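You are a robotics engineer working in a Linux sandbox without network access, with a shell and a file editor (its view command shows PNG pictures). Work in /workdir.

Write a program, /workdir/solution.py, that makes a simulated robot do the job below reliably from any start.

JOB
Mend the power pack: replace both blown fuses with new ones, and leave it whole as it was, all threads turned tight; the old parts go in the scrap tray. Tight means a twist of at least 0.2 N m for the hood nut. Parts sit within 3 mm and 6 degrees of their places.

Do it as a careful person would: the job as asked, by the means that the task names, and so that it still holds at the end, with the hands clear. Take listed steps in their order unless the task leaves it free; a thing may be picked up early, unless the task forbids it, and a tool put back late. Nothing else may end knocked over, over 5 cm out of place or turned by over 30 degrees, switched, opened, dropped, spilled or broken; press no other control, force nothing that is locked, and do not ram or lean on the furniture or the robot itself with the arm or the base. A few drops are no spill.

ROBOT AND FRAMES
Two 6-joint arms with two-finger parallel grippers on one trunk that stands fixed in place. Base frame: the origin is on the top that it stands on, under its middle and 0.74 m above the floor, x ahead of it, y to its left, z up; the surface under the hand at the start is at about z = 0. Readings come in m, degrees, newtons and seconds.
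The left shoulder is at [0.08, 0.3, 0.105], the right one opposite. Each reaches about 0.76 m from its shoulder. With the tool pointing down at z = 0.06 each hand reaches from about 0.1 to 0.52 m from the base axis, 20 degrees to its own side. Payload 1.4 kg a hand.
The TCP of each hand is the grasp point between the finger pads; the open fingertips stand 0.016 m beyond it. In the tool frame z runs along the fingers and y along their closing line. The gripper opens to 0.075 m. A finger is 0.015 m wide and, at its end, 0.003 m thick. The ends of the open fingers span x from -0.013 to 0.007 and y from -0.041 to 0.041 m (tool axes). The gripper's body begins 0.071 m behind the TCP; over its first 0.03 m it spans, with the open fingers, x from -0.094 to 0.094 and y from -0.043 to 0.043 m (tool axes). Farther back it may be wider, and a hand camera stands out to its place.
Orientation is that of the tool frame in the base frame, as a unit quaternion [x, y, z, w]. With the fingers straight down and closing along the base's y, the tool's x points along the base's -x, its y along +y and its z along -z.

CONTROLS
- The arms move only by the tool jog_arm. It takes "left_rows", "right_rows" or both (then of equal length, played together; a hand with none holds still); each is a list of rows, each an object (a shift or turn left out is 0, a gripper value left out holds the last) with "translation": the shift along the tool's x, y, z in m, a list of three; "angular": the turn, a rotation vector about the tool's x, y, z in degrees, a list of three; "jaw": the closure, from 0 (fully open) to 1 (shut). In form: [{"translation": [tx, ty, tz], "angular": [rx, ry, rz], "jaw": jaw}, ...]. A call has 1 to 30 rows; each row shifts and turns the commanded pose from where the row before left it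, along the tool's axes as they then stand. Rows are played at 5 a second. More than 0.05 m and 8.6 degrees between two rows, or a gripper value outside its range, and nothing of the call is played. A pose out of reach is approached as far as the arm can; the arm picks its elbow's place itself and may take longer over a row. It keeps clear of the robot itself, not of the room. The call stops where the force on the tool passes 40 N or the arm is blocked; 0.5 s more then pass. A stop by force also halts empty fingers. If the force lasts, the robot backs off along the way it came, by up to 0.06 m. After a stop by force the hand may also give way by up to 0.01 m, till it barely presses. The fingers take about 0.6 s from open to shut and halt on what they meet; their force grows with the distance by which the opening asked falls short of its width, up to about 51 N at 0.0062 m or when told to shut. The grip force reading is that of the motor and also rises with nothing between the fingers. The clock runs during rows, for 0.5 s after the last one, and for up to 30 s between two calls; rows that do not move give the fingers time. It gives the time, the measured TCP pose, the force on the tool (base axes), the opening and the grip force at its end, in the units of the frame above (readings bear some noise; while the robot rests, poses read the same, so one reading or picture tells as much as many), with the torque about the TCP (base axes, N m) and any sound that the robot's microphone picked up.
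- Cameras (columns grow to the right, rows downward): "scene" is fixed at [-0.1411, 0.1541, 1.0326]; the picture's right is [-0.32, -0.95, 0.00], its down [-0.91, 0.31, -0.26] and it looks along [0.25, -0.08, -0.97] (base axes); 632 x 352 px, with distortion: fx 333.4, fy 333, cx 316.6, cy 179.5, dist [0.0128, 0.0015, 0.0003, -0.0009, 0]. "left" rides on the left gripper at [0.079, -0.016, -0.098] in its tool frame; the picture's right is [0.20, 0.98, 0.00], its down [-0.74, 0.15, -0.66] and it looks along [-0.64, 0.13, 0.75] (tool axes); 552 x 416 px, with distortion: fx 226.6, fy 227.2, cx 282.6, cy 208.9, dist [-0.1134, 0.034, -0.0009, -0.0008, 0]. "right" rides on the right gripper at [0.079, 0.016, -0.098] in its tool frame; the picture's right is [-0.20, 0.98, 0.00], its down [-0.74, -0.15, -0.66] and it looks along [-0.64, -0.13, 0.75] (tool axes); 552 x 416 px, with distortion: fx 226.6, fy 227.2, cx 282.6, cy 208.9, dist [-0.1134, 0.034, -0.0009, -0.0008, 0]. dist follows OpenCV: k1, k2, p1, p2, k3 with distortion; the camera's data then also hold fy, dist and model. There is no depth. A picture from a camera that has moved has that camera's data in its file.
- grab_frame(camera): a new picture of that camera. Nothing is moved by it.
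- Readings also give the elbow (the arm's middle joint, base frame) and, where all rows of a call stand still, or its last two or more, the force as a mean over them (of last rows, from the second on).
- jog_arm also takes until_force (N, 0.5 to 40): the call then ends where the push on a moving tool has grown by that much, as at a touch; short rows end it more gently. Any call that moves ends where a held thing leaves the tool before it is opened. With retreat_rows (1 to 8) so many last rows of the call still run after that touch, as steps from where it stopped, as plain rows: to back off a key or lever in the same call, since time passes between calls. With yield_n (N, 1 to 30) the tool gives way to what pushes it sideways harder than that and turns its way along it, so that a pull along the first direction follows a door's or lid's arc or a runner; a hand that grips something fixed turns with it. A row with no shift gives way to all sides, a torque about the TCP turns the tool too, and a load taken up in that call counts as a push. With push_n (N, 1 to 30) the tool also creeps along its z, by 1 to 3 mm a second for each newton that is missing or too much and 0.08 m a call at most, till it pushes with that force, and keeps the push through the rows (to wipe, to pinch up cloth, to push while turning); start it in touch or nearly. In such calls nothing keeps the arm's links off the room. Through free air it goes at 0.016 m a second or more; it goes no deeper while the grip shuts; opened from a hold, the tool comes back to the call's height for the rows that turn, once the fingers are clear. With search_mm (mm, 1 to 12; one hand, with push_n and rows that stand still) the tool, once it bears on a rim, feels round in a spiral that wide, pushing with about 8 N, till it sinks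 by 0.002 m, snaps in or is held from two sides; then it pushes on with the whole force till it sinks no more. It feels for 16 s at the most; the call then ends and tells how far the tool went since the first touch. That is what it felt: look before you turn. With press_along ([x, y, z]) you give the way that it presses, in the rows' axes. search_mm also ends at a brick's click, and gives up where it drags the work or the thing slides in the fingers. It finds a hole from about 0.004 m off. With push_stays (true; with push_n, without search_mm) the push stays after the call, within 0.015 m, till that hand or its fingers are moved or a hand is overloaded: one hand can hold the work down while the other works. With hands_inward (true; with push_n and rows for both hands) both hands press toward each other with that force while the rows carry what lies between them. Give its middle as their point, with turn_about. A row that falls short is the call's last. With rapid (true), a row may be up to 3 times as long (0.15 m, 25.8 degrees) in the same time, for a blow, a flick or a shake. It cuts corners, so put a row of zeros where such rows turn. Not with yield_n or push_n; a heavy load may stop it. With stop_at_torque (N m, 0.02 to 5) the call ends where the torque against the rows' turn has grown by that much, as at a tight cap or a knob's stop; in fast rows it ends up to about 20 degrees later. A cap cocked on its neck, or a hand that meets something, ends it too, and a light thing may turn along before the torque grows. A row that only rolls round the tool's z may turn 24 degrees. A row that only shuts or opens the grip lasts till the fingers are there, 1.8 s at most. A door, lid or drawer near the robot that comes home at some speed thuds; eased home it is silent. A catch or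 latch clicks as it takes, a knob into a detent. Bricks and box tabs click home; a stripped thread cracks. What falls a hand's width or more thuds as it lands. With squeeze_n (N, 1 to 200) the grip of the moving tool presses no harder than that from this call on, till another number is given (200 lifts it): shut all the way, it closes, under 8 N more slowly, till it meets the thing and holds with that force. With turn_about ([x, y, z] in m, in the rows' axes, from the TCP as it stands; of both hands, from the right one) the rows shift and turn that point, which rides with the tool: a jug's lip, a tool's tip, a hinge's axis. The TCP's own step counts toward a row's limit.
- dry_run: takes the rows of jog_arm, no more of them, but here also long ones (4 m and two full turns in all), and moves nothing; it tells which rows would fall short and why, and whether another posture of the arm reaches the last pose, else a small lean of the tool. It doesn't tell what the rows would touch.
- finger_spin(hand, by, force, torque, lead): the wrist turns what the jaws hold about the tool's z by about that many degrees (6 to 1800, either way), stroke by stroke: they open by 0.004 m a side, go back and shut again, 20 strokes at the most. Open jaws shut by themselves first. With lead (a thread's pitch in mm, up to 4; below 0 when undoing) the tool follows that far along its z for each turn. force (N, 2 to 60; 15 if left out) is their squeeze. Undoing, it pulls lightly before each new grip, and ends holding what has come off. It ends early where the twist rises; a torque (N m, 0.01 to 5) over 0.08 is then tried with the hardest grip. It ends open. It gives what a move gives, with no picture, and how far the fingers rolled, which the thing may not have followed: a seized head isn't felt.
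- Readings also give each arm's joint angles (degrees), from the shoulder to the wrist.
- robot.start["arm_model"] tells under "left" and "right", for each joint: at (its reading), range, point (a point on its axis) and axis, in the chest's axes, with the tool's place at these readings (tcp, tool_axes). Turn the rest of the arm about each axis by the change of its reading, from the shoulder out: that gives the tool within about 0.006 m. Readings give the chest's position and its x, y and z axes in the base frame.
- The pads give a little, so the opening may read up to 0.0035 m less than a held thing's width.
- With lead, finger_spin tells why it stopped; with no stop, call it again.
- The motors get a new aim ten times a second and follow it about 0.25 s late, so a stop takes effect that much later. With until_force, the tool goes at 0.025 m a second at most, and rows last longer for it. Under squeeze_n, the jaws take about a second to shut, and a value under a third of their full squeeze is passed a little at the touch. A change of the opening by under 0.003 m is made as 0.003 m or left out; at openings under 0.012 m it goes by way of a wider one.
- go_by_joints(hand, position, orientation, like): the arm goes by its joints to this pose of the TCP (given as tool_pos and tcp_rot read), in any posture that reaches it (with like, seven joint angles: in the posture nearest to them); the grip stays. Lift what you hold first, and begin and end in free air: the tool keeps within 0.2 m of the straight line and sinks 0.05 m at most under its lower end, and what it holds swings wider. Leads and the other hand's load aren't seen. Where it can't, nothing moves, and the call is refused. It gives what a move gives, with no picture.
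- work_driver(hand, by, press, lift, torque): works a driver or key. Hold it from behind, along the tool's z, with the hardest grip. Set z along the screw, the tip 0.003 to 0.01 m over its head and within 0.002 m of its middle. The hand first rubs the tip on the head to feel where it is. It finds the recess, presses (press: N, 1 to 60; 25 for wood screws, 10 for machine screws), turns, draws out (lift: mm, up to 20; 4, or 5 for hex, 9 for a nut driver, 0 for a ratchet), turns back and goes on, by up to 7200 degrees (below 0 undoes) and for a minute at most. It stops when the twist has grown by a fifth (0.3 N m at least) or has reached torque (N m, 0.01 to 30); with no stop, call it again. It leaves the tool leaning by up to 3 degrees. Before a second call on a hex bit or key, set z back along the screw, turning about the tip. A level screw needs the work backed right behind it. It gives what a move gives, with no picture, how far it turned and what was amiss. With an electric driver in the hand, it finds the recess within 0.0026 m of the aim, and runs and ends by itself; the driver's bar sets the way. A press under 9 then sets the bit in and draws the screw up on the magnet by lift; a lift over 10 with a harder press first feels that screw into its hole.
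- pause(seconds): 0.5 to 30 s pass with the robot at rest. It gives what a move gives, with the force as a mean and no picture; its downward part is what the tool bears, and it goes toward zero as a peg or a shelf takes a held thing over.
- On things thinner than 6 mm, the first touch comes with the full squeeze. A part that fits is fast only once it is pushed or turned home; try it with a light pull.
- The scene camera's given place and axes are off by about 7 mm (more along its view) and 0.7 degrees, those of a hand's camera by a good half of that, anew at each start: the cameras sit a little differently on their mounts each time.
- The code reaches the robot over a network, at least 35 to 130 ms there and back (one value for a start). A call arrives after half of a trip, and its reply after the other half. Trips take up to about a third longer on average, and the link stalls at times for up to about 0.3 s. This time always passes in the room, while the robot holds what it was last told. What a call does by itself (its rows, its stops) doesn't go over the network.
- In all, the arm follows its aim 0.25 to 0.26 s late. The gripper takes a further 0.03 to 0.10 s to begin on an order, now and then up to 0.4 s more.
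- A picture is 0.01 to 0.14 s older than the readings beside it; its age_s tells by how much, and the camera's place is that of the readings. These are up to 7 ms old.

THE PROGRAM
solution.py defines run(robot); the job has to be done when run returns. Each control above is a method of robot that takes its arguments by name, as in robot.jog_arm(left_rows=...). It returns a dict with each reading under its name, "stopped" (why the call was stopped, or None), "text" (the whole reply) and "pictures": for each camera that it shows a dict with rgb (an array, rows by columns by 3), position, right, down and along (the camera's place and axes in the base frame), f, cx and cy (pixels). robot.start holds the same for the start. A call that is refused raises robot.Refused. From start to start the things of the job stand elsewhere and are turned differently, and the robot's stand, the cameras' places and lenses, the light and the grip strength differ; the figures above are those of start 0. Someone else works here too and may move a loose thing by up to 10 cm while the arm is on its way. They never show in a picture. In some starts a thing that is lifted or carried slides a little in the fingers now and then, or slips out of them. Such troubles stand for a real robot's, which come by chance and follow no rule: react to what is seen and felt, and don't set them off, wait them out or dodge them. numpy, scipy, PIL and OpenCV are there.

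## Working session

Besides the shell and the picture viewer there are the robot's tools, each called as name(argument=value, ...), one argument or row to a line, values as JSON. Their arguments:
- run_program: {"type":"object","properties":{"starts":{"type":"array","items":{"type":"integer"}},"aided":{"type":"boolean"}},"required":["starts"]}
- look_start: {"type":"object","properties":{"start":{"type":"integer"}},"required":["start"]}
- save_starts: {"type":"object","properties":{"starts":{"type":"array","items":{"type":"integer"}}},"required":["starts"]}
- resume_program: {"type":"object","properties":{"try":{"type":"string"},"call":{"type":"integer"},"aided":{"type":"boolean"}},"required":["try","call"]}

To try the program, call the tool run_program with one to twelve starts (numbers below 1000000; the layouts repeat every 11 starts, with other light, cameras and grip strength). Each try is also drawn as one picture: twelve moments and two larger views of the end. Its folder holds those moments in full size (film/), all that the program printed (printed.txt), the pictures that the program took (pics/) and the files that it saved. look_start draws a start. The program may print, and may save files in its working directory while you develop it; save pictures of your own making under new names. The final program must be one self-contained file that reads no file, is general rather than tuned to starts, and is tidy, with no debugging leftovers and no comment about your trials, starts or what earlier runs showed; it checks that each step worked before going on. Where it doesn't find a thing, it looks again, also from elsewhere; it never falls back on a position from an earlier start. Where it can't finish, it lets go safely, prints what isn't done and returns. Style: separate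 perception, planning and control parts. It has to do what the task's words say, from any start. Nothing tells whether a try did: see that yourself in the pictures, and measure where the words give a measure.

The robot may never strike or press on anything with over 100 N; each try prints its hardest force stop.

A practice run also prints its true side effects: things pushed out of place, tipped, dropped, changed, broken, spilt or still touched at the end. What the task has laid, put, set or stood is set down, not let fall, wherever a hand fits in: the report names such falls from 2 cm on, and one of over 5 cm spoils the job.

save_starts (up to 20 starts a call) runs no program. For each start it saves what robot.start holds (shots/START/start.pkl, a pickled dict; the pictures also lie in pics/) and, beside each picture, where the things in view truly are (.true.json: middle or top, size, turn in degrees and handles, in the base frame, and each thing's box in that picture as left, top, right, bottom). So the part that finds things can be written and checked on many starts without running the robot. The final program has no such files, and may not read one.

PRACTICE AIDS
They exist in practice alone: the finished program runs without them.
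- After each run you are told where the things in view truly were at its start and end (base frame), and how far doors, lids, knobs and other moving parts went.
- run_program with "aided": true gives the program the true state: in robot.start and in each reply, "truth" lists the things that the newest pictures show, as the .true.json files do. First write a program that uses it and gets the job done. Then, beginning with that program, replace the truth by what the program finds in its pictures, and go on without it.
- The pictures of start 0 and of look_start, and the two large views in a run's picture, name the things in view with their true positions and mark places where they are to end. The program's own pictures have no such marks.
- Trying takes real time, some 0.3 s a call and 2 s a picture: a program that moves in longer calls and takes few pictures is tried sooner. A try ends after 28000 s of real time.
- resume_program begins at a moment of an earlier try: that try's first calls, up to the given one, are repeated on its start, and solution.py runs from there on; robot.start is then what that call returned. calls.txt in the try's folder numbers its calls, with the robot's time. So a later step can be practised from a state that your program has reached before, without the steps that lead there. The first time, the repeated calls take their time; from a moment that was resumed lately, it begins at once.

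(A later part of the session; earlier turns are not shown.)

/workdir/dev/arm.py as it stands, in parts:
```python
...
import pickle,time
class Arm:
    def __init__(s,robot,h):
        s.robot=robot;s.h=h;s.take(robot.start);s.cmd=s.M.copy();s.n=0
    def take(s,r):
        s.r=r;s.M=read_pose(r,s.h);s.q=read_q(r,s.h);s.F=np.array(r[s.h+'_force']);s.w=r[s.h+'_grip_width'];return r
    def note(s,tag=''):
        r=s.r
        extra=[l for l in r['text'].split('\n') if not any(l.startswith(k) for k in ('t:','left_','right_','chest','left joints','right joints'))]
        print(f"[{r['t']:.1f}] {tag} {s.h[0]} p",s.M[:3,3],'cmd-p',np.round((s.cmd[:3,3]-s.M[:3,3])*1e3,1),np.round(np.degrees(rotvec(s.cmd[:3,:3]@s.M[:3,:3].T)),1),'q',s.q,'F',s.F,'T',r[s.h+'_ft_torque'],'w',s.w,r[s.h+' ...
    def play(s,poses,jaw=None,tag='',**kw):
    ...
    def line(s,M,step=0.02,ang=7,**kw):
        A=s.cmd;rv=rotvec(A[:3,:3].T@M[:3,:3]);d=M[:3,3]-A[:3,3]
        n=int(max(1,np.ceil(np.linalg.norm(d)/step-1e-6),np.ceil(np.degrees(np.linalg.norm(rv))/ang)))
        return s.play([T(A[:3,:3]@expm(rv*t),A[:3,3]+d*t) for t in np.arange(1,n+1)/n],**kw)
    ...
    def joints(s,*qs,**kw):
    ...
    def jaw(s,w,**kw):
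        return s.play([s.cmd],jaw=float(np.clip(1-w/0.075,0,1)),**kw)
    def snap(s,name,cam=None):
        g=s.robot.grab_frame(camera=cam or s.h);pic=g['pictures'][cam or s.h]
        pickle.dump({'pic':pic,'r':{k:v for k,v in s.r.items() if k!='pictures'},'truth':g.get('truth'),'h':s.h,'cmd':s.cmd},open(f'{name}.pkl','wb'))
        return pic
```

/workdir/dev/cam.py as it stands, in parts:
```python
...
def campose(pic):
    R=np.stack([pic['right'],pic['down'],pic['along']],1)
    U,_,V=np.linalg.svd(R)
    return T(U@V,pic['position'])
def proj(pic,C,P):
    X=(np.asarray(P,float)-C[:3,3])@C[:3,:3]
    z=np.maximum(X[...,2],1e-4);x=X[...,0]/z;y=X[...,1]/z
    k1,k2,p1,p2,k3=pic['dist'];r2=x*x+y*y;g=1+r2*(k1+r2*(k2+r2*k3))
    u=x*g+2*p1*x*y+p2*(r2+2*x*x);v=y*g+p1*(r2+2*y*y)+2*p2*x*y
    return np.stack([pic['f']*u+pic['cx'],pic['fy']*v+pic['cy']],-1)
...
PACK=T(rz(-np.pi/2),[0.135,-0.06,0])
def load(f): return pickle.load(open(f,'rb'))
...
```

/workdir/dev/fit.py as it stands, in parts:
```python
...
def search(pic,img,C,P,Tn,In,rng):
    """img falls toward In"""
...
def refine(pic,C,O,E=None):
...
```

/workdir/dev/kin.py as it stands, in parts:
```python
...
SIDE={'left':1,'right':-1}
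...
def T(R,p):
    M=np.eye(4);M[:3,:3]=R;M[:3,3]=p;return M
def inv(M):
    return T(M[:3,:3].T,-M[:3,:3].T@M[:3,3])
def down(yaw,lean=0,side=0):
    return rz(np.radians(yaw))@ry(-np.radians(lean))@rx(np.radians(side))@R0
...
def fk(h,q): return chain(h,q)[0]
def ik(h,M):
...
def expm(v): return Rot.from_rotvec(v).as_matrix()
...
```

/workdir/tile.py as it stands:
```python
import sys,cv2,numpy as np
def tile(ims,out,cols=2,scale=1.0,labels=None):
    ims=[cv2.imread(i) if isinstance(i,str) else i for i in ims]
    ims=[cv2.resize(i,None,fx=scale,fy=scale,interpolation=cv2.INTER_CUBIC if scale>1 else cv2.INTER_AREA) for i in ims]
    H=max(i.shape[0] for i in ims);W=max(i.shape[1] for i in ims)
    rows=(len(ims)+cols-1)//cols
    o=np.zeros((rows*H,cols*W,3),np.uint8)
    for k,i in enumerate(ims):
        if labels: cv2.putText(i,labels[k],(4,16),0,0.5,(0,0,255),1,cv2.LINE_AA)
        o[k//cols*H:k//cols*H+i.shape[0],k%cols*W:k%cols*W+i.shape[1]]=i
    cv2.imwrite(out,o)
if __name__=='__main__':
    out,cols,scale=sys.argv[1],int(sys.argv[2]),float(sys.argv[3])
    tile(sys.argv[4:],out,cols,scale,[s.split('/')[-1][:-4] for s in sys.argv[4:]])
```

```bash
cd /workdir; cat > solution.py <<'EOF'
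import sys; sys.path.insert(0,'/workdir/dev')
from arm import *
def run(robot):
    for h in SIDE:
        A=Arm(robot,h)
        A.joints(T(down(0),[0.24,0.3*SIDE[h],0.15]),T(down(45*SIDE[h]),[0.22,0.44*SIDE[h],0.08]) if h=='right' else T(down(0),[0.33,0.3,0.06]))
        for k,w in enumerate((0.075,0.055,0.035,0.015,0.004)):
            A.jaw(w);A.snap(f'{h[0].upper()}{k}')
EOF
```

```text
(no output)
```

run_program(
  starts=[0,6,5,8],
)

```text
start 0: the program ran to its end; ended at 16 s after 22 calls; force stops 0; side effects: none; picture: runs/007_start0/film.png
truly, at the start (base frame, m): power pack hood middle [0.135, -0.06, 0.082], turned -90.0 degrees; new fuse middle [0.0, 0.119, 0.005], turned -70.0 degrees; new fuse middle [0.125, -0.19, 0.005], turned 124.0 degrees; hood nut middle [0.135, 0.012, 0.097], turned -90.0 degrees; hood nut middle [0.135, -0.132, 0.097], turned -90.0 degrees; scrap tray top [0.19, 0.155, 0.004], turned -90.0 degrees; scrap tray middle [0.19, 0.155, 0.011], turned -90.0 degrees; power pack leaflet middle [0.43, -0.016, 0.133], turned -107.0 degrees; nail brush middle [0.46, 0.62, 0.137], turned -10.0 degrees; power pack chassis middle [0.135, -0.06, 0.051], turned -90.0 degrees; safety goggles middle [0.3, 0.66, 0.157], turned -75.0 degrees; fuse rest middle [0.065, 0.145, 0.011], turned -90.0 degrees; cross screwdriver middle [0.62, 0.64, 0.135], turned -70.0 degrees
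truly, at the end (base frame, m): power pack hood middle [0.135, -0.06, 0.082], turned -90.0 degrees; new fuse middle [0.0, 0.119, 0.005], turned -70.0 degrees; new fuse middle [0.125, -0.19, 0.005], turned 124.0 degrees; hood nut middle [0.135, 0.012, 0.097], turned -90.0 degrees; hood nut middle [0.135, -0.132, 0.097], turned -90.0 degrees; scrap tray top [0.19, 0.155, 0.004], turned -90.0 degrees; scrap tray middle [0.19, 0.155, 0.011], turned -90.0 degrees; fuse rest middle [0.065, 0.145, 0.011], turned -90.0 degrees; power pack leaflet middle [0.43, -0.016, 0.133], turned -107.0 degrees; nail brush middle [0.46, 0.62, 0.137], turned -10.0 degrees; safety goggles middle [0.3, 0.66, 0.157], turned -75.0 degrees; power pack chassis middle [0.135, -0.06, 0.051], turned -90.0 degrees
[2.4]  l p [0.3283 0.299  0.06  ] cmd-p [ 1.7  1.  -0. ] [ 0.   0.1 -0.1] q [  0.1  10.5 108.   61.4  90.    0.3] F [-1.5 -1.1  0.2] T [0.0, 0.08, 0.05] w 0.0749 0.2  
[3.2]  l p [0.3284 0.2988 0.0599] cmd-p [1.6 1.2 0.1] [ 0.   0.1 -0.1] q [  0.2  10.5 108.   61.4  90.    0.3] F [-0.4 -0.2 -0.3] T [-0.02, 0.0, 0.02] w 0.0749 0.1  
[4.3]  l p [0.3288 0.2987 0.0603] cmd-p [ 1.2  1.3 -0.3] [ 0.1  0.1 -0.1] q [  0.2  10.5 107.9  61.4  89.9   0.3] F [-1.  -0.7  0. ] T [-0.03, -0.02, -0.01] w 0.055 0.0  
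[5.5]  l p [0.3293 0.2988 0.0594] cmd-p [0.7 1.2 0.6] [ 0.  -0.1 -0.1] q [  0.2  10.9 107.8  61.5  90.    0.3] F [ 1.  -0.7  0. ] T [-0.03, -0.01, 0.01] w 0.0351 0.1  
[6.6]  l p [0.3293 0.2989 0.0594] cmd-p [0.7 1.1 0.6] [ 0.1 -0.1 -0.1] q [  0.1  10.9 107.8  61.5  89.9   0.2] F [ 0.1 -0.5  0.7] T [-0.01, -0.03, 0.01] w 0.0148 0.1  
[7.8]  l p [0.3293 0.299  0.0594] cmd-p [0.7 1.  0.6] [ 0.1 -0.1 -0.1] q [  0.1  10.9 107.8  61.5  89.9   0.2] F [-0.1  0.   0.4] T [-0.04, 0.0, 0.01] w 0.0039 0.0  
[10.8]  r p [ 0.2196 -0.4408  0.0805] cmd-p [ 0.4  0.8 -0.5] [ 0.4 -0.  -0.3] q [-41.8  -2.5 117.3  65.1  90.3   2.9] F [ 2.7 -1.   0.9] T [0.06, 0.03, 0.04] w 0.0749 0.0  
[11.7]  r p [ 0.2197 -0.4404  0.0804] cmd-p [ 0.3  0.4 -0.4] [ 0.3  0.  -0.3] q [-41.7  -2.5 117.3  65.1  90.2   2.9] F [0.5 0.3 0.3] T [0.0, 0.02, 0.01] w 0.0749 0.1  
[12.8]  r p [ 0.2201 -0.4397  0.0798] cmd-p [-0.1 -0.3  0.2] [0.3 0.  0. ] q [-41.6  -2.5 117.4  65.   90.3   3.4] F [ 0.6 -0.7  0.9] T [-0.02, 0.01, 0.04] w 0.055 0.0  
[14.0]  r p [ 0.2198 -0.4399  0.0799] cmd-p [ 0.2 -0.1  0.1] [ 0.3 -0.1  0. ] q [-41.7  -2.5 117.4  65.   90.3   3.4] F [-0.3 -0.1  0.1] T [0.0, -0.01, 0.0] w 0.0351 0.0  
[15.1]  r p [ 0.2199 -0.4398  0.0799] cmd-p [ 0.1 -0.2  0.1] [ 0.3 -0.1  0. ] q [-41.7  -2.5 117.3  65.   90.3   3.4] F [-0.1 -1.6 -0.4] T [-0.02, 0.03, 0.0] w 0.0148 0.1  
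[16.3]  r p [ 0.2199 -0.4398  0.0799] cmd-p [ 0.1 -0.2  0.1] [ 0.3 -0.1  0. ] q [-41.7  -2.5 117.3  65.   90.3   3.4] F [ 0.2 -0.4 -0.5] T [-0.01, 0.0, 0.01] w 0.0039 0.1

start 6: the program ran to its end; ended at 15 s after 22 calls; force stops 0; side effects: none; picture: runs/007_start6/film.png
truly, at the start (base frame, m): power pack hood middle [0.135, -0.06, 0.082], turned -90.0 degrees; new fuse middle [0.0, 0.2, 0.005], turned 114.0 degrees; new fuse middle [0.1, 0.066, 0.005], turned 141.0 degrees; hood nut middle [0.135, 0.012, 0.097], turned -90.0 degrees; scrap tray top [0.19, 0.155, 0.004], turned -90.0 degrees; scrap tray middle [0.19, 0.155, 0.011], turned -90.0 degrees; power pack leaflet middle [0.454, -0.019, 0.133], turned -76.0 degrees; nail brush middle [0.46, 0.62, 0.137], turned -10.0 degrees; power pack chassis middle [0.135, -0.06, 0.051], turned -90.0 degrees; fuse rest middle [0.065, 0.145, 0.011], turned -90.0 degrees; cross screwdriver middle [0.62, 0.64, 0.135], turned -70.0 degrees
truly, at the end (base frame, m): power pack hood middle [0.135, -0.06, 0.082], turned -90.0 degrees; new fuse middle [0.0, 0.2, 0.005], turned 114.0 degrees; new fuse middle [0.1, 0.066, 0.005], turned 141.0 degrees; hood nut middle [0.135, 0.012, 0.097], turned -90.0 degrees; scrap tray top [0.19, 0.155, 0.004], turned -90.0 degrees; scrap tray middle [0.19, 0.155, 0.011], turned -90.0 degrees; fuse rest middle [0.065, 0.145, 0.011], turned -90.0 degrees; power pack leaflet middle [0.454, -0.019, 0.133], turned -76.0 degrees; nail brush middle [0.46, 0.62, 0.137], turned -10.0 degrees; power pack chassis middle [0.135, -0.06, 0.051], turned -90.0 degrees
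[2.4]  l p [0.3308 0.3015 0.0599] cmd-p [-0.8 -1.5  0.1] [ 0.  -0.1  0. ] q [ -0.2  11.2 107.3  61.7  90.   -0.3] F [-2.9  0.   0.3] T [0.01, 0.09, 0.0] w 0.0751 0.2  
[3.1]  l p [0.3307 0.3015 0.0599] cmd-p [-0.7 -1.5  0.1] [ 0.  -0.1  0. ] q [ -0.2  11.2 107.3  61.7  90.   -0.3] F [-0.2 -0.2  0. ] T [-0.04, 0.02, 0.01] w 0.0751 0.1  
[4.2]  l p [0.3306 0.3011 0.0591] cmd-p [-0.6 -1.1  0.9] [ 0.  -0.3  0.1] q [ -0.2  11.4 107.2  61.7  90.   -0.3] F [-1.1  0.5  0.3] T [0.01, 0.01, 0.01] w 0.0551 0.1  
[5.2]  l p [0.3314 0.3008 0.0588] cmd-p [-1.4 -0.8  1.2] [ 0.1 -0.1  0.1] q [ -0.2  11.4 107.3  61.5  89.9  -0.3] F [-1.1  0.6 -0.5] T [0.01, -0.01, 0.01] w 0.0349 0.1  
[6.3]  l p [0.3315 0.3007 0.0589] cmd-p [-1.5 -0.7  1.1] [ 0.1 -0.1  0.1] q [ -0.2  11.4 107.3  61.5  89.9  -0.3] F [-0.9 -0.3 -0.6] T [0.01, 0.0, -0.01] w 0.0149 0.1  
[7.3]  l p [0.3315 0.3007 0.0589] cmd-p [-1.5 -0.7  1.1] [ 0.1 -0.1  0.1] q [ -0.2  11.4 107.3  61.5  89.9  -0.3] F [-1.4  0.7  0.1] T [0.02, -0.01, -0.02] w 0.004 0.1  
[10.3]  r p [ 0.2219 -0.4413  0.08  ] cmd-p [-1.9  1.3 -0. ] [-0.   0.3 -0.3] q [-41.8  -2.1 116.9  64.9  89.8   2.8] F [-0.4  0.8  0.1] T [-0.01, 0.05, 0.0] w 0.0751 0.0  
[11.1]  r p [ 0.2217 -0.4411  0.0801] cmd-p [-1.7  1.1 -0.1] [-0.   0.3 -0.3] q [-41.8  -2.1 116.9  65.   89.9   2.9] F [1.  1.5 0.5] T [0.0, 0.06, 0.01] w 0.0751 0.0  
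[12.1]  r p [ 0.2214 -0.4418  0.0801] cmd-p [-1.4  1.8 -0.1] [ 0.1  0.3 -0.1] q [-42.   -2.1 116.9  64.9  89.9   2.9] F [ 0.1 -0.1  0.8] T [-0.04, 0.02, 0.03] w 0.0551 0.0  
[13.2]  r p [ 0.2212 -0.4413  0.0789] cmd-p [-1.2  1.3  1.1] [-0.1 -0.1 -0.2] q [-41.9  -1.7 116.9  65.   89.9   2.9] F [-0.7  0.6 -0.2] T [0.03, 0.0, -0.04] w 0.0349 0.1  
[14.2]  r p [ 0.2213 -0.4413  0.079 ] cmd-p [-1.3  1.3  1. ] [-0.1 -0.1 -0.2] q [-41.9  -1.7 116.9  65.   89.9   2.9] F [-0.2  0.3 -0.4] T [0.04, 0.02, 0.0] w 0.0149 0.1  
[15.3]  r p [ 0.2213 -0.4413  0.079 ] cmd-p [-1.3  1.3  1. ] [-0.1 -0.1 -0.2] q [-41.9  -1.7 116.9  65.   89.9   2.9] F [0.1 0.3 0.1] T [-0.03, -0.01, 0.0] w 0.004 0.1

start 5: the program ran to its end; ended at 14 s after 22 calls; force stops 0; side effects: none; picture: runs/007_start5/film.png
truly, at the start (base frame, m): power pack hood middle [0.135, -0.06, 0.082], turned -90.0 degrees; new fuse middle [0.105, 0.092, 0.005], turned 162.0 degrees; new fuse middle [-0.012, 0.201, 0.005], turned 103.0 degrees; hood nut middle [0.135, 0.012, 0.097], turned -90.0 degrees; hood nut middle [0.135, -0.132, 0.097], turned -90.0 degrees; scrap tray top [0.19, 0.155, 0.004], turned -90.0 degrees; power pack leaflet middle [0.433, -0.06, 0.133], turned -75.0 degrees; scrap tray middle [0.19, 0.155, 0.011], turned -90.0 degrees; power pack chassis middle [0.135, -0.06, 0.051], turned -90.0 degrees; nail brush middle [0.46, 0.62, 0.137], turned -10.0 degrees; safety goggles middle [0.3, 0.66, 0.157], turned -75.0 degrees; fuse rest middle [0.065, 0.145, 0.011], turned -90.0 degrees; cross screwdriver middle [0.62, 0.64, 0.135], turned -70.0 degrees
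truly, at the end (base frame, m): power pack hood middle [0.135, -0.06, 0.082], turned -90.0 degrees; new fuse middle [0.105, 0.092, 0.005], turned 162.0 degrees; new fuse middle [-0.012, 0.201, 0.005], turned 103.0 degrees; hood nut middle [0.135, 0.012, 0.097], turned -90.0 degrees; hood nut middle [0.135, -0.132, 0.097], turned -90.0 degrees; scrap tray top [0.19, 0.155, 0.004], turned -90.0 degrees; scrap tray middle [0.19, 0.155, 0.011], turned -90.0 degrees; fuse rest middle [0.065, 0.145, 0.011], turned -90.0 degrees; nail brush middle [0.46, 0.62, 0.137], turned -10.0 degrees; safety goggles middle [0.3, 0.66, 0.157], turned -75.0 degrees; power pack leaflet middle [0.433, -0.06, 0.133], turned -75.0 degrees; power pack chassis middle [0.135, -0.06, 0.051], turned -90.0 degrees
[2.4]  l p [0.3303 0.3007 0.0593] cmd-p [-0.3 -0.7  0.7] [ 0.2 -0.2  0.2] q [ -0.2  11.2 107.4  61.7  89.8  -0.4] F [-0.1 -0.2  0.5] T [0.01, 0.05, -0.07] w 0.0749 0.1  
[3.1]  l p [0.3303 0.3016 0.0595] cmd-p [-0.3 -1.6  0.5] [ 0.2 -0.2  0. ] q [ -0.4  11.2 107.4  61.7  89.8  -0.4] F [-1.1  0.3 -0.4] T [0.01, 0.01, 0.0] w 0.0749 0.0  
[4.1]  l p [0.3312 0.3018 0.059 ] cmd-p [-1.2 -1.8  1. ] [0.2 0.1 0. ] q [ -0.4  11.2 107.5  61.3  89.8  -0.5] F [0.3 0.8 0.3] T [0.03, -0.01, 0.0] w 0.055 0.0  
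[5.2]  l p [0.3311 0.3016 0.059 ] cmd-p [-1.1 -1.6  1. ] [0.2 0.  0.1] q [ -0.4  11.2 107.5  61.4  89.8  -0.5] F [0.3 0.2 0.7] T [0.01, -0.01, -0.02] w 0.0349 0.0  
[6.2]  l p [0.3311 0.302  0.059 ] cmd-p [-1.1 -2.   1. ] [0.2 0.  0.1] q [ -0.5  11.2 107.5  61.4  89.8  -0.5] F [-0.1 -0.3  0.1] T [-0.02, -0.02, 0.03] w 0.015 0.0  
[7.0]  l p [0.3311 0.3017 0.059 ] cmd-p [-1.1 -1.7  1. ] [0.2 0.  0.1] q [ -0.4  11.2 107.5  61.4  89.8  -0.5] F [-0.3 -0.6  0.1] T [-0.03, 0.01, 0.01] w 0.0038 0.0  
[9.4]  r p [ 0.2199 -0.4388  0.0805] cmd-p [ 0.1 -1.2 -0.5] [ 0.3  0.2 -0.1] q [-41.6  -2.9 117.6  65.   90.1   3.3] F [ 0.7 -0.8  1.6] T [0.03, 0.02, 0.02] w 0.0749 0.1  
[10.2]  r p [ 0.2196 -0.4392  0.0805] cmd-p [ 0.4 -0.8 -0.5] [ 0.3  0.2 -0.1] q [-41.7  -3.  117.6  65.   90.2   3.3] F [ 0.2 -0.2  0.5] T [0.0, 0.0, -0.03] w 0.0749 0.1  
[11.2]  r p [ 0.2194 -0.4392  0.0801] cmd-p [ 0.6 -0.8 -0.1] [0.1 0.2 0. ] q [-41.8  -2.8 117.6  65.   89.9   3.2] F [ 1.  -0.1 -0.1] T [-0.02, -0.01, -0.04] w 0.055 0.0  
[12.2]  r p [ 0.2194 -0.4392  0.08  ] cmd-p [ 0.6 -0.8 -0. ] [0.2 0.2 0. ] q [-41.8  -2.8 117.6  65.   90.    3.2] F [-0.2 -0.5  0.4] T [0.0, 0.0, 0.01] w 0.0349 0.0  
[13.3]  r p [ 0.2195 -0.4391  0.08  ] cmd-p [ 0.5 -0.9 -0. ] [ 0.2  0.2 -0.1] q [-41.8  -2.8 117.6  65.   90.    3.2] F [ 0.4 -0.4  0.5] T [0.01, 0.01, 0.0] w 0.015 0.1  
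[14.3]  r p [ 0.2195 -0.4391  0.08  ] cmd-p [ 0.5 -0.9 -0. ] [ 0.2  0.2 -0.1] q [-41.7  -2.8 117.6  65.   90.    3.2] F [-0.5 -0.4 -0.4] T [0.02, 0.0, 0.02] w 0.0038 0.1

start 8: the program ran to its end; ended at 15 s after 22 calls; force stops 0; side effects: none; picture: runs/007_start8/film.png
truly, at the start (base frame, m): power pack hood middle [0.135, -0.06, 0.082], turned -90.0 degrees; new fuse middle [0.249, -0.067, 0.005], turned 140.0 degrees; new fuse middle [-0.037, 0.131, 0.005], turned -71.0 degrees; hood nut middle [0.135, 0.012, 0.097], turned -90.0 degrees; hood nut middle [0.135, -0.132, 0.097], turned -90.0 degrees; scrap tray top [0.19, 0.155, 0.004], turned -90.0 degrees; scrap tray middle [0.19, 0.155, 0.011], turned -90.0 degrees; power pack leaflet middle [0.427, -0.035, 0.133], turned -89.0 degrees; power pack chassis middle [0.135, -0.06, 0.051], turned -90.0 degrees; nail brush middle [0.46, 0.62, 0.137], turned -10.0 degrees; fuse rest middle [0.065, 0.145, 0.011], turned -90.0 degrees; cross screwdriver middle [0.62, 0.64, 0.135], turned -70.0 degrees
truly, at the end (base frame, m): power pack hood middle [0.135, -0.06, 0.082], turned -90.0 degrees; new fuse middle [0.249, -0.067, 0.005], turned 140.0 degrees; new fuse middle [-0.037, 0.131, 0.005], turned -71.0 degrees; hood nut middle [0.135, 0.012, 0.097], turned -90.0 degrees; hood nut middle [0.135, -0.132, 0.097], turned -90.0 degrees; scrap tray top [0.19, 0.155, 0.004], turned -90.0 degrees; scrap tray middle [0.19, 0.155, 0.011], turned -90.0 degrees; fuse rest middle [0.065, 0.145, 0.011], turned -90.0 degrees; power pack leaflet middle [0.427, -0.035, 0.133], turned -89.0 degrees; nail brush middle [0.46, 0.62, 0.137], turned -10.0 degrees; power pack chassis middle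 [0.135, -0.06, 0.051], turned -90.0 degrees
[2.4]  l p [0.3298 0.2993 0.0612] cmd-p [ 0.2  0.7 -1.2] [0. 0. 0.] q [  0.1  10.8 107.5  61.7  90.    0.1] F [-1.1  0.7 -0.4] T [-0.04, -0.02, 0.03] w 0.075 0.0  
[3.2]  l p [0.3298 0.2993 0.0613] cmd-p [ 0.2  0.7 -1.3] [0. 0. 0.] q [  0.1  10.8 107.5  61.7  90.    0.1] F [0.  0.1 0.1] T [-0.01, 0.01, 0.0] w 0.075 0.2  
[4.2]  l p [0.3302 0.2995 0.0612] cmd-p [-0.2  0.5 -1.2] [0. 0. 0.] q [  0.1  10.8 107.4  61.7  90.    0.1] F [-0.7  0.1 -0.3] T [0.01, 0.0, 0.03] w 0.0551 0.1  
[5.3]  l p [0.3301 0.2994 0.061 ] cmd-p [-0.1  0.6 -1. ] [0.  0.1 0. ] q [  0.1  10.8 107.4  61.6  90.    0.1] F [ 0.2 -0.5 -0.1] T [0.02, 0.03, 0.0] w 0.035 0.1  
[6.4]  l p [0.3305 0.2994 0.0611] cmd-p [-0.5  0.6 -1.1] [0.  0.2 0. ] q [  0.1  10.8 107.4  61.6  90.    0.1] F [-0.2  0.2 -0.7] T [-0.03, 0.02, 0.0] w 0.015 0.0  
[7.5]  l p [0.331  0.2993 0.0607] cmd-p [-1.   0.7 -0.7] [-0.1 -0.1  0.1] q [  0.2  11.2 107.   61.9  90.1   0.1] F [0.2 0.1 0.4] T [-0.02, -0.03, 0.01] w 0.0041 0.0  
[9.9]  r p [ 0.2192 -0.4408  0.0819] cmd-p [ 0.8  0.8 -1.9] [ 0.   0.1 -0.2] q [-42.1  -2.6 117.   65.5  90.    2.7] F [ 1.3 -0.5  0.6] T [-0.04, 0.04, -0.02] w 0.075 0.1  
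[10.7]  r p [ 0.2191 -0.4404  0.0816] cmd-p [ 0.9  0.4 -1.6] [ 0.   0.  -0.2] q [-42.   -2.6 117.   65.5  90.    2.8] F [-0.2 -0.6  1.4] T [0.03, 0.02, 0.03] w 0.075 0.0  
[11.8]  r p [ 0.2185 -0.4397  0.0809] cmd-p [ 1.5 -0.3 -0.9] [-0.  -0.1 -0.2] q [-42.   -2.6 117.3  65.4  90.    2.8] F [-0.6 -1.1  0.1] T [0.01, -0.01, 0.0] w 0.0551 0.0  
[12.9]  r p [ 0.2184 -0.4397  0.0808] cmd-p [ 1.6 -0.3 -0.8] [-0.  -0.1 -0.2] q [-42.   -2.6 117.3  65.5  90.1   2.8] F [ 0.4 -0.9 -0.1] T [-0.01, 0.01, 0.0] w 0.035 0.0  
[13.9]  r p [ 0.2183 -0.4398  0.0808] cmd-p [ 1.7 -0.2 -0.8] [-0.1 -0.2 -0.2] q [-42.   -2.6 117.3  65.5  90.1   2.8] F [-0.4  0.6 -0.4] T [-0.01, 0.02, -0.01] w 0.015 0.2  
[14.8]  r p [ 0.2183 -0.4398  0.0808] cmd-p [ 1.7 -0.2 -0.8] [-0.1 -0.2 -0.2] q [-42.   -2.6 117.3  65.5  90.1   2.8] F [ 0.6  0.5 -0.2] T [0.0, 0.04, -0.03] w 0.0041 0.0
```

```bash
cd /workdir/dev; sed -i "s/print(f\"\[{r\['t'\]:.1f}\]/log(f\"[{r['t']:.1f}]/; s/,flush=True)/)/" arm.py; sed -i "s/^class Arm:/def log(*a):\n    with open('log.txt','a') as f: print(*a,file=f)\nclass Arm:/" arm.py
cat > finger2.py <<'EOF'
from fit import *
from scipy.sparse import lil_matrix
from scipy.optimize._numdiff import approx_derivative
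import itertools
_,Km,_=load('finger.p')
views=[]
for i in (0,6,5,8):
    for H in 'LR':
        for k in range(4):
            d=load(f'../runs/007_start{i}/{H}{k}.pkl');h=d['h']
            views.append(dict(g=(i,h),p=d['pic'],w=d['r'][h+'_grip_width']))
if len(sys.argv)>1:
  for i in range(51):
    s=load(f'../shots/{i}/start.pkl')
    for h in SIDE: views.append(dict(g=(i,h),p=s['pictures'][h],w=s[h+'_grip_width']))
groups=sorted({v['g'] for v in views});gi={g:i for i,g in enumerate(groups)}
def mount(h,x): return T(expm(np.radians(x[3:]))@Km[h][:3,:3],Km[h][:3,3]+x[:3]*1e-3)
V=np.array([[6,2.5,15.5],[6,0,15.5],[7,9,-14],[7,23,-50],[-7,0,15],[-47,0,-35],[6,2.7,14],[7,8.5,-12]])*1e-3
SEG=[(1,0,2,.3,.7,[0,0,-1]),(6,7,8,.05,.8,[0,-1,0]),(2,3,14,.15,.92,[0,-1,0]),(4,5,14,.1,.95,[0,1,0])]
def place(V,s,w): return V*[1,s,1]+[0,s*w/2,0]
def samples(V,w,K):
    P=[];Tn=[];In=[];ids=[]
    for s in (1,-1):
        for k,(a,b,n,t0,t1,i) in enumerate(SEG):
            if k>=3 and s*(K[1,3]-s*w/2)>-0.012: continue
            A,B=place(V[a],s,w),place(V[b],s,w)
            for t in np.linspace(t0,t1,n):
                P.append(A+(B-A)*t);Tn.append((B-A)/np.linalg.norm(B-A));In.append(np.array(i)*[1,s,1]);ids.append((a,b,t,s))
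    return np.array(P),np.array(Tn),np.array(In,float),np.array(ids)
X=np.zeros((len(groups),6))
for v in views: v['img']=np.log(cv2.GaussianBlur(v['p']['rgb'].astype(np.float32).max(2),(0,0),0.6)+40)
def coarse(v):
    h=v['g'][1];K=Km[h];P,Tn,In,ids=samples(V,v['w'],K)
    u=proj(v['p'],K,P);t=proj(v['p'],K,P+Tn*1e-4)-u;t/=np.linalg.norm(t,axis=1,keepdims=True)
    n=np.stack([-t[:,1],t[:,0]],1);n*=np.sign(((proj(v['p'],K,P+In*1e-4)-u)*n).sum(1))[:,None]
    G=np.array(list(itertools.product(np.arange(-9,9.1,1),np.arange(-9,9.1,1),np.arange(-18,18.1,2))))@K[:3,:3].T
    U=proj(v['p'],K,P[None]-G[:,None]*1e-3);f=lambda U:map_coordinates(v['img'],[U[...,1],U[...,0]],order=1)
    sc=np.clip(f(U-2.5*n)-f(U+2.5*n),-.3,.3).mean(1);return np.r_[G[sc.argmax()],0,0,0]
def track(v,x,rngs):
    h=v['g'][1];img=np.exp(v['img'])
    for rng in rngs:
        K=mount(h,x);P,Tn,In,ids=samples(V,v['w'],K)
        m,n,b=search(v['p'],img,K,P,Tn,In,rng);ok=b>4
        f=lambda y:np.r_[((proj(v['p'],mount(h,y),P[ok])-m[ok])*n[ok]).sum(1),y/np.array([5,5,5,.1,.1,.1])*.3]
        r=least_squares(f,x,loss='soft_l1',f_scale=0.5);x=r.x
    v['o']=(ids[ok],m[ok],n[ok]);v['res']=r.fun[:-6];return x
for it in range(4):
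    for v in views:
        g=gi[v['g']]
        if v['w']>.07 and it<2: X[g]=coarse(v)
        x=track(v,X[g],(6,4) if it<2 else (2,))
        if v['w']>.07:X[g]=x
    V0=V.copy();sv=np.array([[2,.01,.3],[2,.01,.3],[3,3,.01],[3,3,.01],[3,.3,.01],[3,.3,.01],[3,3,.01],[3,3,.01]]).ravel();sig=np.tile([3.5,2.5,4,.25,.25,.25],len(groups))
    def res(z):
        Vv=V0+z[:24].reshape(-1,3)*1e-3;r=[]
        for v in views:
            ids,m,n=v['o'];a,b=ids[:,0].astype(int),ids[:,1].astype(int);t=ids[:,2:3];s=ids[:,3]
            P=Vv[a]*(1-t)+Vv[b]*t;P[:,1]=s*(P[:,1]+v['w']/2);g=gi[v['g']]
            r.append(((proj(v['p'],mount(v['g'][1],z[24+6*g:30+6*g]),P)-m)*n).sum(1)/.5)
        return np.concatenate(r+[z[24:]/sig,z[:24]/sv])
    N=sum(len(v['o'][1]) for v in views);S=lil_matrix((N+len(sig)+24,24+len(sig)),dtype=int);k=0
    for v in views:
        n=len(v['o'][1]);g=gi[v['g']];S[k:k+n,:24]=1;S[k:k+n,24+6*g:30+6*g]=1;k+=n
    for j in range(len(sig)):S[N+j,24+j]=1
    for j in range(24):S[N+len(sig)+j,j]=1
    z=np.r_[np.zeros(24),X.ravel()]
    for k in range(6):
        f=res(z);J=approx_derivative(res,z,method='2-point',abs_step=1e-4,sparsity=S).toarray();w=np.ones(len(f));w[:N]=1/(1+(f[:N]/1.5)**2)
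        z=z-np.linalg.solve(J.T@(J*w[:,None]),J.T@(w*f))
    V=V0+z[:24].reshape(-1,3)*1e-3;X=z[24:].reshape(-1,6)
print(it,np.median(abs(res(z)[:N]))*.5);print(V*1e3)
for h in SIDE:
    Y=np.array([X[gi[g]] for g in groups if g[1]==h]);print(h,Y.mean(0),Y.std(0),'in cam',(Y[:,:3]@Km[h][:3,:3]).std(0))
    for i in (0,6,5,8):print(i,X[gi[(i,h)]])
r=res(z)[:N]*.5;k=0;ims=[]
for v in views[:32]:
    ids,m,n=v['o'];rr=r[k:k+len(m)];k+=len(m)
    if v['g'][0]==6: print(v['g'],v['w'],[(s,a,round(float(np.median(rr[(ids[:,0]==a)&(ids[:,3]==s)])),2)) for s in (-1,1) for a in (1,6,2,4) if ((ids[:,0]==a)&(ids[:,3]==s)).any()])
pickle.dump((V,Km,{g:X[gi[g]] for g in groups}),open('finger2.p','wb'))
EOF
python3 finger2.py
```

```text
3 0.09366508149913234
[[  7.1227   2.5     15.4995]
 [  6.1389   0.      15.5086]
 [  6.964    8.4565 -14.    ]
 [  6.6849  23.6593 -50.    ]
 [ -4.4307  -0.5053  14.9999]
 [-50.3367   2.3578 -34.9999]
 [  6.7987   3.1105  14.    ]
 [  6.7072   7.7585 -12.    ]]
left [-0.3077  0.2535  3.0779 -0.1886  0.1596  0.0453] [3.8496 0.3789 4.1565 0.1767 0.1422 0.1718] in cam [0.8747 0.9608 5.5273]
0 [ 0.2776  0.7086  3.2223 -0.0675  0.0336  0.0496]
6 [-5.6467 -0.134   6.9599 -0.0085  0.3833  0.3191]
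5 [ 5.162  -0.1081 -3.7264 -0.2117  0.1823 -0.0468]
8 [-1.0235  0.5474  5.8558 -0.4667  0.0394 -0.1408]
right [ 0.2217  1.3169 -2.2386  0.1169 -0.1568 -0.1497] [2.4224 1.9152 1.8865 0.1637 0.0899 0.1888] in cam [1.9447 1.521  2.6456]
0 [-0.8153  2.51   -2.3792  0.0155 -0.261  -0.392 ]
6 [ 3.5326  2.95   -4.9946 -0.0491 -0.22    0.1342]
5 [-3.0188  1.7188 -1.8911  0.3801 -0.0315 -0.2054]
8 [ 1.188  -1.9111  0.3107  0.1213 -0.1146 -0.1356]
(6, 'left') 0.0751 [(-1, 1, -0.05), (-1, 6, -0.04), (-1, 2, 0.04), (-1, 4, 0.1), (1, 1, -0.14), (1, 6, 0.12), (1, 2, -0.05), (1, 4, -0.01)]
(6, 'left') 0.0551 [(-1, 1, 0.01), (-1, 6, -0.1), (-1, 2, -0.12), (1, 1, -0.23), (1, 6, 0.0), (1, 2, -0.03), (1, 4, 0.06)]
(6, 'left') 0.0349 [(-1, 1, -0.2), (-1, 6, 0.18), (-1, 2, 0.04), (1, 1, -0.34), (1, 6, 0.1), (1, 2, 0.07), (1, 4, -0.02)]
(6, 'left') 0.0149 [(-1, 1, -0.2), (-1, 6, 0.15), (-1, 2, 0.05), (1, 1, -0.07), (1, 6, 0.02), (1, 2, -0.03), (1, 4, 0.12)]
(6, 'right') 0.0751 [(-1, 1, -0.12), (-1, 6, 0.07), (-1, 2, 0.01), (-1, 4, 0.08), (1, 1, -0.02), (1, 6, -0.01), (1, 2, -0.01), (1, 4, 0.01)]
(6, 'right') 0.0551 [(-1, 1, 0.04), (-1, 6, 0.03), (-1, 2, -0.07), (-1, 4, 0.16), (1, 1, -0.14), (1, 6, -0.03), (1, 2, -0.1)]
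(6, 'right') 0.0349 [(-1, 1, -0.22), (-1, 6, 0.13), (-1, 2, 0.05), (-1, 4, -0.01), (1, 1, -0.14), (1, 6, 0.09), (1, 2, 0.04)]
(6, 'right') 0.0149 [(-1, 1, -0.19), (-1, 6, 0.12), (-1, 2, 0.02), (-1, 4, 0.01), (1, 1, -0.02), (1, 6, 0.13), (1, 2, 0.04)]
```

```bash
cd /workdir/dev; time python3 finger2.py all | head -20
```

```text
3 0.08883035733496189
[[  6.4205   2.5     15.5934]
 [  5.4686   0.0001  15.59  ]
 [  6.2613   8.5468 -14.    ]
 [  6.0385  23.7584 -50.    ]
 [ -5.3253  -0.4842  14.9999]
 [-51.2713   2.404  -35.    ]
 [  6.1832   3.0532  13.9999]
 [  6.1125   7.7156 -12.0001]]
left [-0.3954 -0.2428  0.7396 -0.0045 -0.0179 -0.0206] [3.1871 2.3903 3.8019 0.1753 0.1262 0.1469] in cam [2.4481 2.3401 4.3424]
0 [-0.2788  0.7504  3.6194 -0.0627 -0.0841  0.0637]
6 [-6.1938 -0.111   7.2943 -0.013   0.2771  0.3325]
5 [ 4.6432 -0.1076 -3.4162 -0.2169  0.0751 -0.0447]
8 [-1.5977  0.4703  6.1868 -0.505  -0.0588 -0.1665]
right [ 0.3986 -0.0649 -0.871  -0.0736  0.0176  0.0015] [3.495  2.4849 3.5902 0.2116 0.1905 0.1881] in cam [2.5552 1.7696 4.6496]
0 [-1.3573  2.4273 -2.0011  0.0174 -0.3669 -0.4353]
6 [ 3.0728  2.9315 -4.6995 -0.0358 -0.346   0.1116]
5 [-3.5454  1.6735 -1.6513  0.3873 -0.1173 -0.2438]
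8 [ 0.5529 -1.9179  0.5947  0.1246 -0.1629 -0.1366]
(6, 'left') 0.0751 [(-1, 1, 0.01), (-1, 6, -0.03), (-1, 2, -0.03), (-1, 4, 0.07), (1, 1, -0.13), (1, 6, 0.08), (1, 2, -0.15), (1, 4, -0.03)]
real	0m24.724s
user	0m25.943s
sys	0m2.564s
```

```bash
cd /workdir/dev; cat > cal.py <<'EOF'
from fit import *
from arm import *
import itertools
FV=np.array([[6.7,2.5,15.6],[5.8,0,15.6],[6.6,8.55,-14],[6.35,23.76,-50],[-5.0,-.48,15],[-51,2.4,-35],[6.5,3.05,14],[6.4,7.72,-12]])*1e-3
FSEG=[(1,0,2,.3,.7,[0,0,-1]),(6,7,8,.05,.8,[0,-1,0]),(2,3,14,.15,.92,[0,-1,0]),(4,5,14,.1,.95,[0,1,0])]
def fsamples(w,K):
    P=[];Tn=[];In=[]
    for s in (1,-1):
        for k,(a,b,n,t0,t1,i) in enumerate(FSEG):
            if k>=3 and s*(K[1,3]-s*w/2)>-0.012: continue
            A,B=[FV[j]*[1,s,1]+[0,s*w/2,0] for j in (a,b)]
            for t in np.linspace(t0,t1,n):
                P.append(A+(B-A)*t);Tn.append((B-A)/np.linalg.norm(B-A));In.append(np.array(i)*[1,s,1])
    return np.array(P),np.array(Tn),np.array(In,float)
def calib_mount(p,w,K):
    img=cv2.GaussianBlur(p['rgb'].astype(np.float32).max(2),(0,0),0.6);lg=np.log(img+40)
    P,Tn,In=fsamples(w,K)
    u=proj(p,K,P);t=proj(p,K,P+Tn*1e-4)-u;t/=np.linalg.norm(t,axis=1,keepdims=True)
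    n=np.stack([-t[:,1],t[:,0]],1);n*=np.sign(((proj(p,K,P+In*1e-4)-u)*n).sum(1))[:,None]
    G=np.array(list(itertools.product(np.arange(-9,9.1,1),np.arange(-9,9.1,1),np.arange(-18,18.1,2))))@K[:3,:3].T
    U=proj(p,K,P[None]-G[:,None]*1e-3);f=lambda U:map_coordinates(lg,[U[...,1],U[...,0]],order=1)
    x=np.r_[G[np.clip(f(U-2.5*n)-f(U+2.5*n),-.3,.3).mean(1).argmax()],0,0,0]
    mt=lambda x:T(expm(np.radians(x[3:]))@K[:3,:3],K[:3,3]+x[:3]*1e-3)
    for rng in (4,2,2):
        m,n,b=search(p,img,mt(x),P,Tn,In,rng);ok=b>4
        r=least_squares(lambda y:np.r_[((proj(p,mt(y),P[ok])-m[ok])*n[ok]).sum(1),y/np.array([5,5,5,.25,.25,.25])*.5],x,loss='soft_l1',f_scale=0.4);x=r.x
    log('mount',x,np.median(abs(r.fun)))
    return mt(x)
class Hand(Arm):
    def __init__(s,robot,h,state=None):
        super().__init__(robot,h);s.dq=np.zeros(6)
        if state:
            s.K,s.dq,s.cmd=load(state)[h]
        else:
            p=robot.start['pictures'][h];s.K=calib_mount(p,s.w,inv(s.M)@campose(p))
    @property
    def true(s): return fk(s.h,ik(s.h,s.M)+s.dq)
    def toread(s,M): return fk(s.h,ik(s.h,M)-s.dq)
    def snap(s,name,cam=None):
        g=s.robot.grab_frame(camera=cam or s.h);pic=g['pictures'][cam or s.h]
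        pickle.dump({'pic':pic,'r':{k:v for k,v in s.r.items() if k!='pictures'},'truth':g.get('truth'),'h':s.h,'K':s.K,'dq':s.dq,'C':s.true@s.K},open(f'{name}.pkl','wb'))
        if g.get('truth'): log('   truth',name,[(t['name'][-9:],t.get('centre'),t.get('yaw'),t.get('tilt')) for t in g['truth'] if any(k in t['name'] for k in ('nut','fuse','hood','chassis','relay')) and 'rest' not in t['name']])
        return pic
    def see_hood(s,name,first=False,O=PACK):
        p=s.snap(name);C=s.true@s.K
        if first: C,b=coarse(p,C,O)
        C,o=refine(p,C,O);M=C@inv(s.K)
        log('hood',len(o[3]),np.median(abs(o[3])).round(2),'moved',((M[:3,3]-s.true[:3,3])*1e3).round(1),'true',M[:3,3])
        s.dq=ik(s.h,M)-ik(s.h,s.M);log('dq',s.dq)
    def go(s,*Ms,**kw): return s.joints(*[s.toread(M) for M in Ms],**kw)
    def to(s,M,**kw): return s.line(s.toread(M),**kw)
    def resync(s): s.cmd=s.M.copy()
    def call(s,name,**kw):
        s.take(getattr(s.robot,name)(**kw));s.note(name);return s.r
def save(f,*H): pickle.dump({h.h:(h.K,h.dq,h.cmd) for h in H},open(f,'wb'))
EOF
cat > ../solution.py <<'EOF'
import sys; sys.path.insert(0,'/workdir/dev')
from cal import *
def run(robot):
    L=Hand(robot,'left');R=Hand(robot,'right')
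    L.go(T(down(0),[0.24,0.3,0.15]),T(down(-80),[0.135,0.0,0.15]))
    L.see_hood('L0',True)
    L.go(T(down(-80),[0.135,0.012,0.13]),jaw=0.4)
    L.see_hood('L1')
    L.to(T(down(-80),[0.135,0.012,0.109]))
    L.see_hood('L2')
    L.to(T(down(-80),[0.135,0.012,0.109]))
    save('s1.p',L,R)
    L.jaw(0,squeeze_n=15);L.snap('L3')
    for k in range(4):
        L.call('finger_spin',hand='left',by=-360,lead=-1.0,force=15);log(L.r['text']if k==0 else '');log('true',L.true[:3,3])
        L.snap(f'L{4+k}')
EOF
```

```text
(no output)
```

run_program(
  starts=[6],
  aided=true,
)

```text
start 6: the program ran to its end; ended at 142 s after 17 calls; force stops 0; side effects: pp hood is still touched; picture: runs/008_start6/film.png
truly, at the start (base frame, m): power pack hood middle [0.135, -0.06, 0.082], turned -90.0 degrees; new fuse middle [0.0, 0.2, 0.005], turned 114.0 degrees; new fuse middle [0.1, 0.066, 0.005], turned 141.0 degrees; hood nut middle [0.135, 0.012, 0.097], turned -90.0 degrees; scrap tray top [0.19, 0.155, 0.004], turned -90.0 degrees; scrap tray middle [0.19, 0.155, 0.011], turned -90.0 degrees; power pack leaflet middle [0.454, -0.019, 0.133], turned -76.0 degrees; nail brush middle [0.46, 0.62, 0.137], turned -10.0 degrees; power pack chassis middle [0.135, -0.06, 0.051], turned -90.0 degrees; fuse rest middle [0.065, 0.145, 0.011], turned -90.0 degrees; cross screwdriver middle [0.62, 0.64, 0.135], turned -70.0 degrees
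truly, at the end (base frame, m): power pack hood middle [0.135, -0.06, 0.082], turned -90.0 degrees; new fuse middle [0.0, 0.2, 0.005], turned 114.0 degrees; new fuse middle [0.1, 0.066, 0.005], turned 141.0 degrees; hood nut middle [0.135, 0.012, 0.097], turned 21.0 degrees; scrap tray top [0.19, 0.155, 0.004], turned -90.0 degrees; power pack chassis middle [0.135, -0.06, 0.051], turned -90.0 degrees; scrap tray middle [0.19, 0.155, 0.011], turned -90.0 degrees; fuse rest middle [0.065, 0.145, 0.011], turned -90.0 degrees; power pack leaflet middle [0.454, -0.019, 0.133], turned -76.0 degrees
```

```bash
cd /workdir; cat > show.py <<'EOF'
import sys,glob,pickle,os,cv2
from tile import tile
run=sys.argv[1];cols=int(sys.argv[2]);sc=float(sys.argv[3]);crop=eval(sys.argv[4]) if sys.argv[4]!='-' else None
fs=[f'{run}/{n}.pkl' for n in sys.argv[5:]] or sorted(glob.glob(run+'/*.pkl'),key=os.path.getmtime)
ims=[pickle.load(open(f,'rb'))['pic']['rgb'][:,:,::-1].copy() for f in fs]
if crop: ims=[i[crop[1]:crop[3],crop[0]:crop[2]] for i in ims]
tile(ims,'/workdir/tmp/a.png',cols,sc,[os.path.basename(f)[:-4] for f in fs])
EOF
grep -v "^left_\|^right_\|^chest" runs/008_start6/log.txt | cut -c1-420; python3 show.py runs/008_start6 4 2.4 "(180,110,380,270)"
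```

```text
mount [-5.7357 -0.6679  7.295   0.0472  0.1312  0.2498] 0.08543127853779148
mount [ 3.456   2.9856 -4.502  -0.0507 -0.2848  0.2203] 0.10144220392689372
[4.3]  l p [0.1329 0.0015 0.1492] cmd-p [ 2.1 -1.5  0.8] [ 0.2 -0.1 -0.1] q [76.7 17.7 78.5 83.6 89.8 -3.3] F [-0.6  3.4 -1.2] T [-0.01, 0.03, 0.05] w 0.0751 0.2  
   truth L0 [('pack hood', [0.135, -0.06, 0.082], -90.0, 0), ('new fuse', [0.0, 0.2, 0.005], 114.0, 0), ('new fuse', [0.1, 0.066, 0.005], 141.0, 0), ('hood nut', [0.135, 0.012, 0.097], -90.0, 0), ('hood nut', [0.135, -0.132, 0.097], -90.0, 0), ('k chassis', [0.135, -0.06, 0.051], -90.0, 0)]
hood 280 0.1 moved [-7.  -4.4 -4.8] true [ 0.1259 -0.0029  0.1444]
dq [ 1.0398 -0.3102  1.3779 -1.9085  0.3973  4.426 ]
[5.7]  l p [0.1408 0.0171 0.1332] cmd-p [ 1.  -1.2  1.7] [-0.2  0.1 -0.3] q [75.1 15.4 85.4 80.2 89.8 -8. ] F [ 0.9 -4.4  2.3] T [0.04, 0.04, 0.03] w 0.045 0.1  
   truth L1 [('pack hood', [0.135, -0.06, 0.082], -90.0, 0), ('new fuse', [0.0, 0.2, 0.005], 114.0, 0), ('new fuse', [0.1, 0.066, 0.005], 141.0, 0), ('hood nut', [0.135, 0.012, 0.097], -90.0, 0), ('hood nut', [0.135, -0.132, 0.097], -90.0, 0), ('k chassis', [0.135, -0.06, 0.051], -90.0, 0)]
hood 178 0.12 moved [-1.2 -0.   0.3] true [0.1327 0.0132 0.1285]
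dq [ 1.2313 -0.1345  1.1305 -1.593   0.3323  4.4502]
[6.8]  l p [0.1423 0.0164 0.1128] cmd-p [ 0.9 -0.7  0.9] [-0.3  0.1 -0.1] q [74.9 15.4 89.9 75.5 89.8 -8.2] F [ 0.4 -0.9  0.6] T [0.04, -0.02, -0.01] w 0.045 0.1  
   truth L2 [('pack hood', [0.135, -0.06, 0.082], -90.0, 0), ('new fuse', [0.0, 0.2, 0.005], 114.0, 0), ('new fuse', [0.1, 0.066, 0.005], 141.0, 0), ('hood nut', [0.135, 0.012, 0.097], -90.0, 0), ('hood nut', [0.135, -0.132, 0.097], -90.0, 0), ('k chassis', [0.135, -0.06, 0.051], -90.0, 0)]
hood 166 0.11 moved [0.7 0.3 0.6] true [0.1349 0.0131 0.1087]
dq [ 1.0821 -0.3042  1.1946 -1.6343  0.3384  4.4558]
[7.6]  l p [0.1416 0.017  0.1126] cmd-p [ 0.8 -1.7  0.5] [-0.3 -0.  -0.3] q [75.  15.4 90.  75.6 89.8 -8.2] F [-0.4  2.4 -0.7] T [0.02, -0.01, 0.02] w 0.045 0.1  
[9.8]  l p [0.1418 0.0167 0.1124] cmd-p [ 0.6 -1.4  0.7] [-0.2 -0.1  0.1] q [74.9 15.4 90.  75.5 89.7 -8.5] F [-0.1  1.4  0.4] T [-0.03, -0.11, 0.02] w 0.025 14.2  
   truth L3 [('pack hood', [0.135, -0.06, 0.082], -90.0, 0), ('new fuse', [0.0, 0.2, 0.005], 114.0, 0), ('new fuse', [0.1, 0.066, 0.005], 141.0, 0), ('hood nut', [0.135, 0.012, 0.097], -90.0, 0), ('k chassis', [0.135, -0.06, 0.051], -90.0, 0)]
[69.4] finger_spin l p [0.1366 0.019  0.1114] cmd-p [ 5.8 -3.7  1.7] [  -1.     1.  -119.7] q [ 66.    2.1 105.7  72.9  89.6 102.3] F [ 0.5  0.  -0.7] T [0.0, 0.05, 0.01] w 0.0751 0.0  ['fingers rolled: -67.0', 'strokes: 3']
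t: 69.4
fingers rolled: -67.0
strokes: 3
true [0.1348 0.014  0.1074]
   truth L4 [('pack hood', [0.135, -0.06, 0.082], -90.0, 0), ('new fuse', [0.0, 0.2, 0.005], 114.0, 0), ('new fuse', [0.1, 0.066, 0.005], 141.0, 0), ('hood nut', [0.135, 0.012, 0.097], -28.0, 0), ('k chassis', [0.135, -0.06, 0.051], -90.0, 0)]
[137.2] finger_spin l p [0.1432 0.0369 0.1085] cmd-p [ -0.8 -21.6   4.6] [  -0.3    4.9 -133. ] q [ 65.6  -1.6 109.5  74.2  92.3 115.3] F [0.5 0.6 2.7] T [0.02, -0.03, -0.02] w 0.0 35.8 the grip shut on nothing ['fingers rolled: -1.0', 'strokes: 1', 'stopped: the grip shut on nothing']

true [0.1423 0.0323 0.1045]
   truth L5 [('pack hood', [0.135, -0.06, 0.082], -90.0, 0), ('new fuse', [0.0, 0.2, 0.005], 114.0, 0), ('new fuse', [0.1, 0.066, 0.005], 141.0, 0), ('hood nut', [0.135, 0.012, 0.097], 21.0, 0), ('k chassis', [0.135, -0.06, 0.051], -90.0, 0)]
[139.3] finger_spin l p [0.1432 0.0369 0.1085] cmd-p [ -0.8 -21.6   4.6] [  -0.3    4.9 -133. ] q [ 65.6  -1.6 109.5  74.2  92.3 115.4] F [0.9 0.6 2.6] T [0.01, 0.0, -0.03] w 0.0 36.0 the jaws are shut, and hold nothing ['fingers rolled: 0.0', 'strokes: 0', 'stopped: the jaws are shut, and hold nothing']

true [0.1423 0.0323 0.1045]
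   truth L6 [('pack hood', [0.135, -0.06, 0.082], -90.0, 0), ('new fuse', [0.0, 0.2, 0.005], 114.0, 0), ('new fuse', [0.1, 0.066, 0.005], 141.0, 0), ('hood nut', [0.135, 0.012, 0.097], 21.0, 0), ('k chassis', [0.135, -0.06, 0.051], -90.0, 0)]
[141.5] finger_spin l p [0.1432 0.0369 0.1085] cmd-p [ -0.8 -21.6   4.6] [  -0.3    4.9 -133. ] q [ 65.6  -1.6 109.5  74.2  92.3 115.4] F [0.8 0.7 2.5] T [0.07, 0.01, 0.03] w 0.0 35.5 the jaws are shut, and hold nothing ['fingers rolled: 0.0', 'strokes: 0', 'stopped: the jaws are shut, and hold nothing']

true [0.1423 0.0323 0.1045]
   truth L7 [('pack hood', [0.135, -0.06, 0.082], -90.0, 0), ('new fuse', [0.0, 0.2, 0.005], 114.0, 0), ('new fuse', [0.1, 0.066, 0.005], 141.0, 0), ('hood nut', [0.135, 0.012, 0.097], 21.0, 0), ('k chassis', [0.135, -0.06, 0.051], -90.0, 0)]
```

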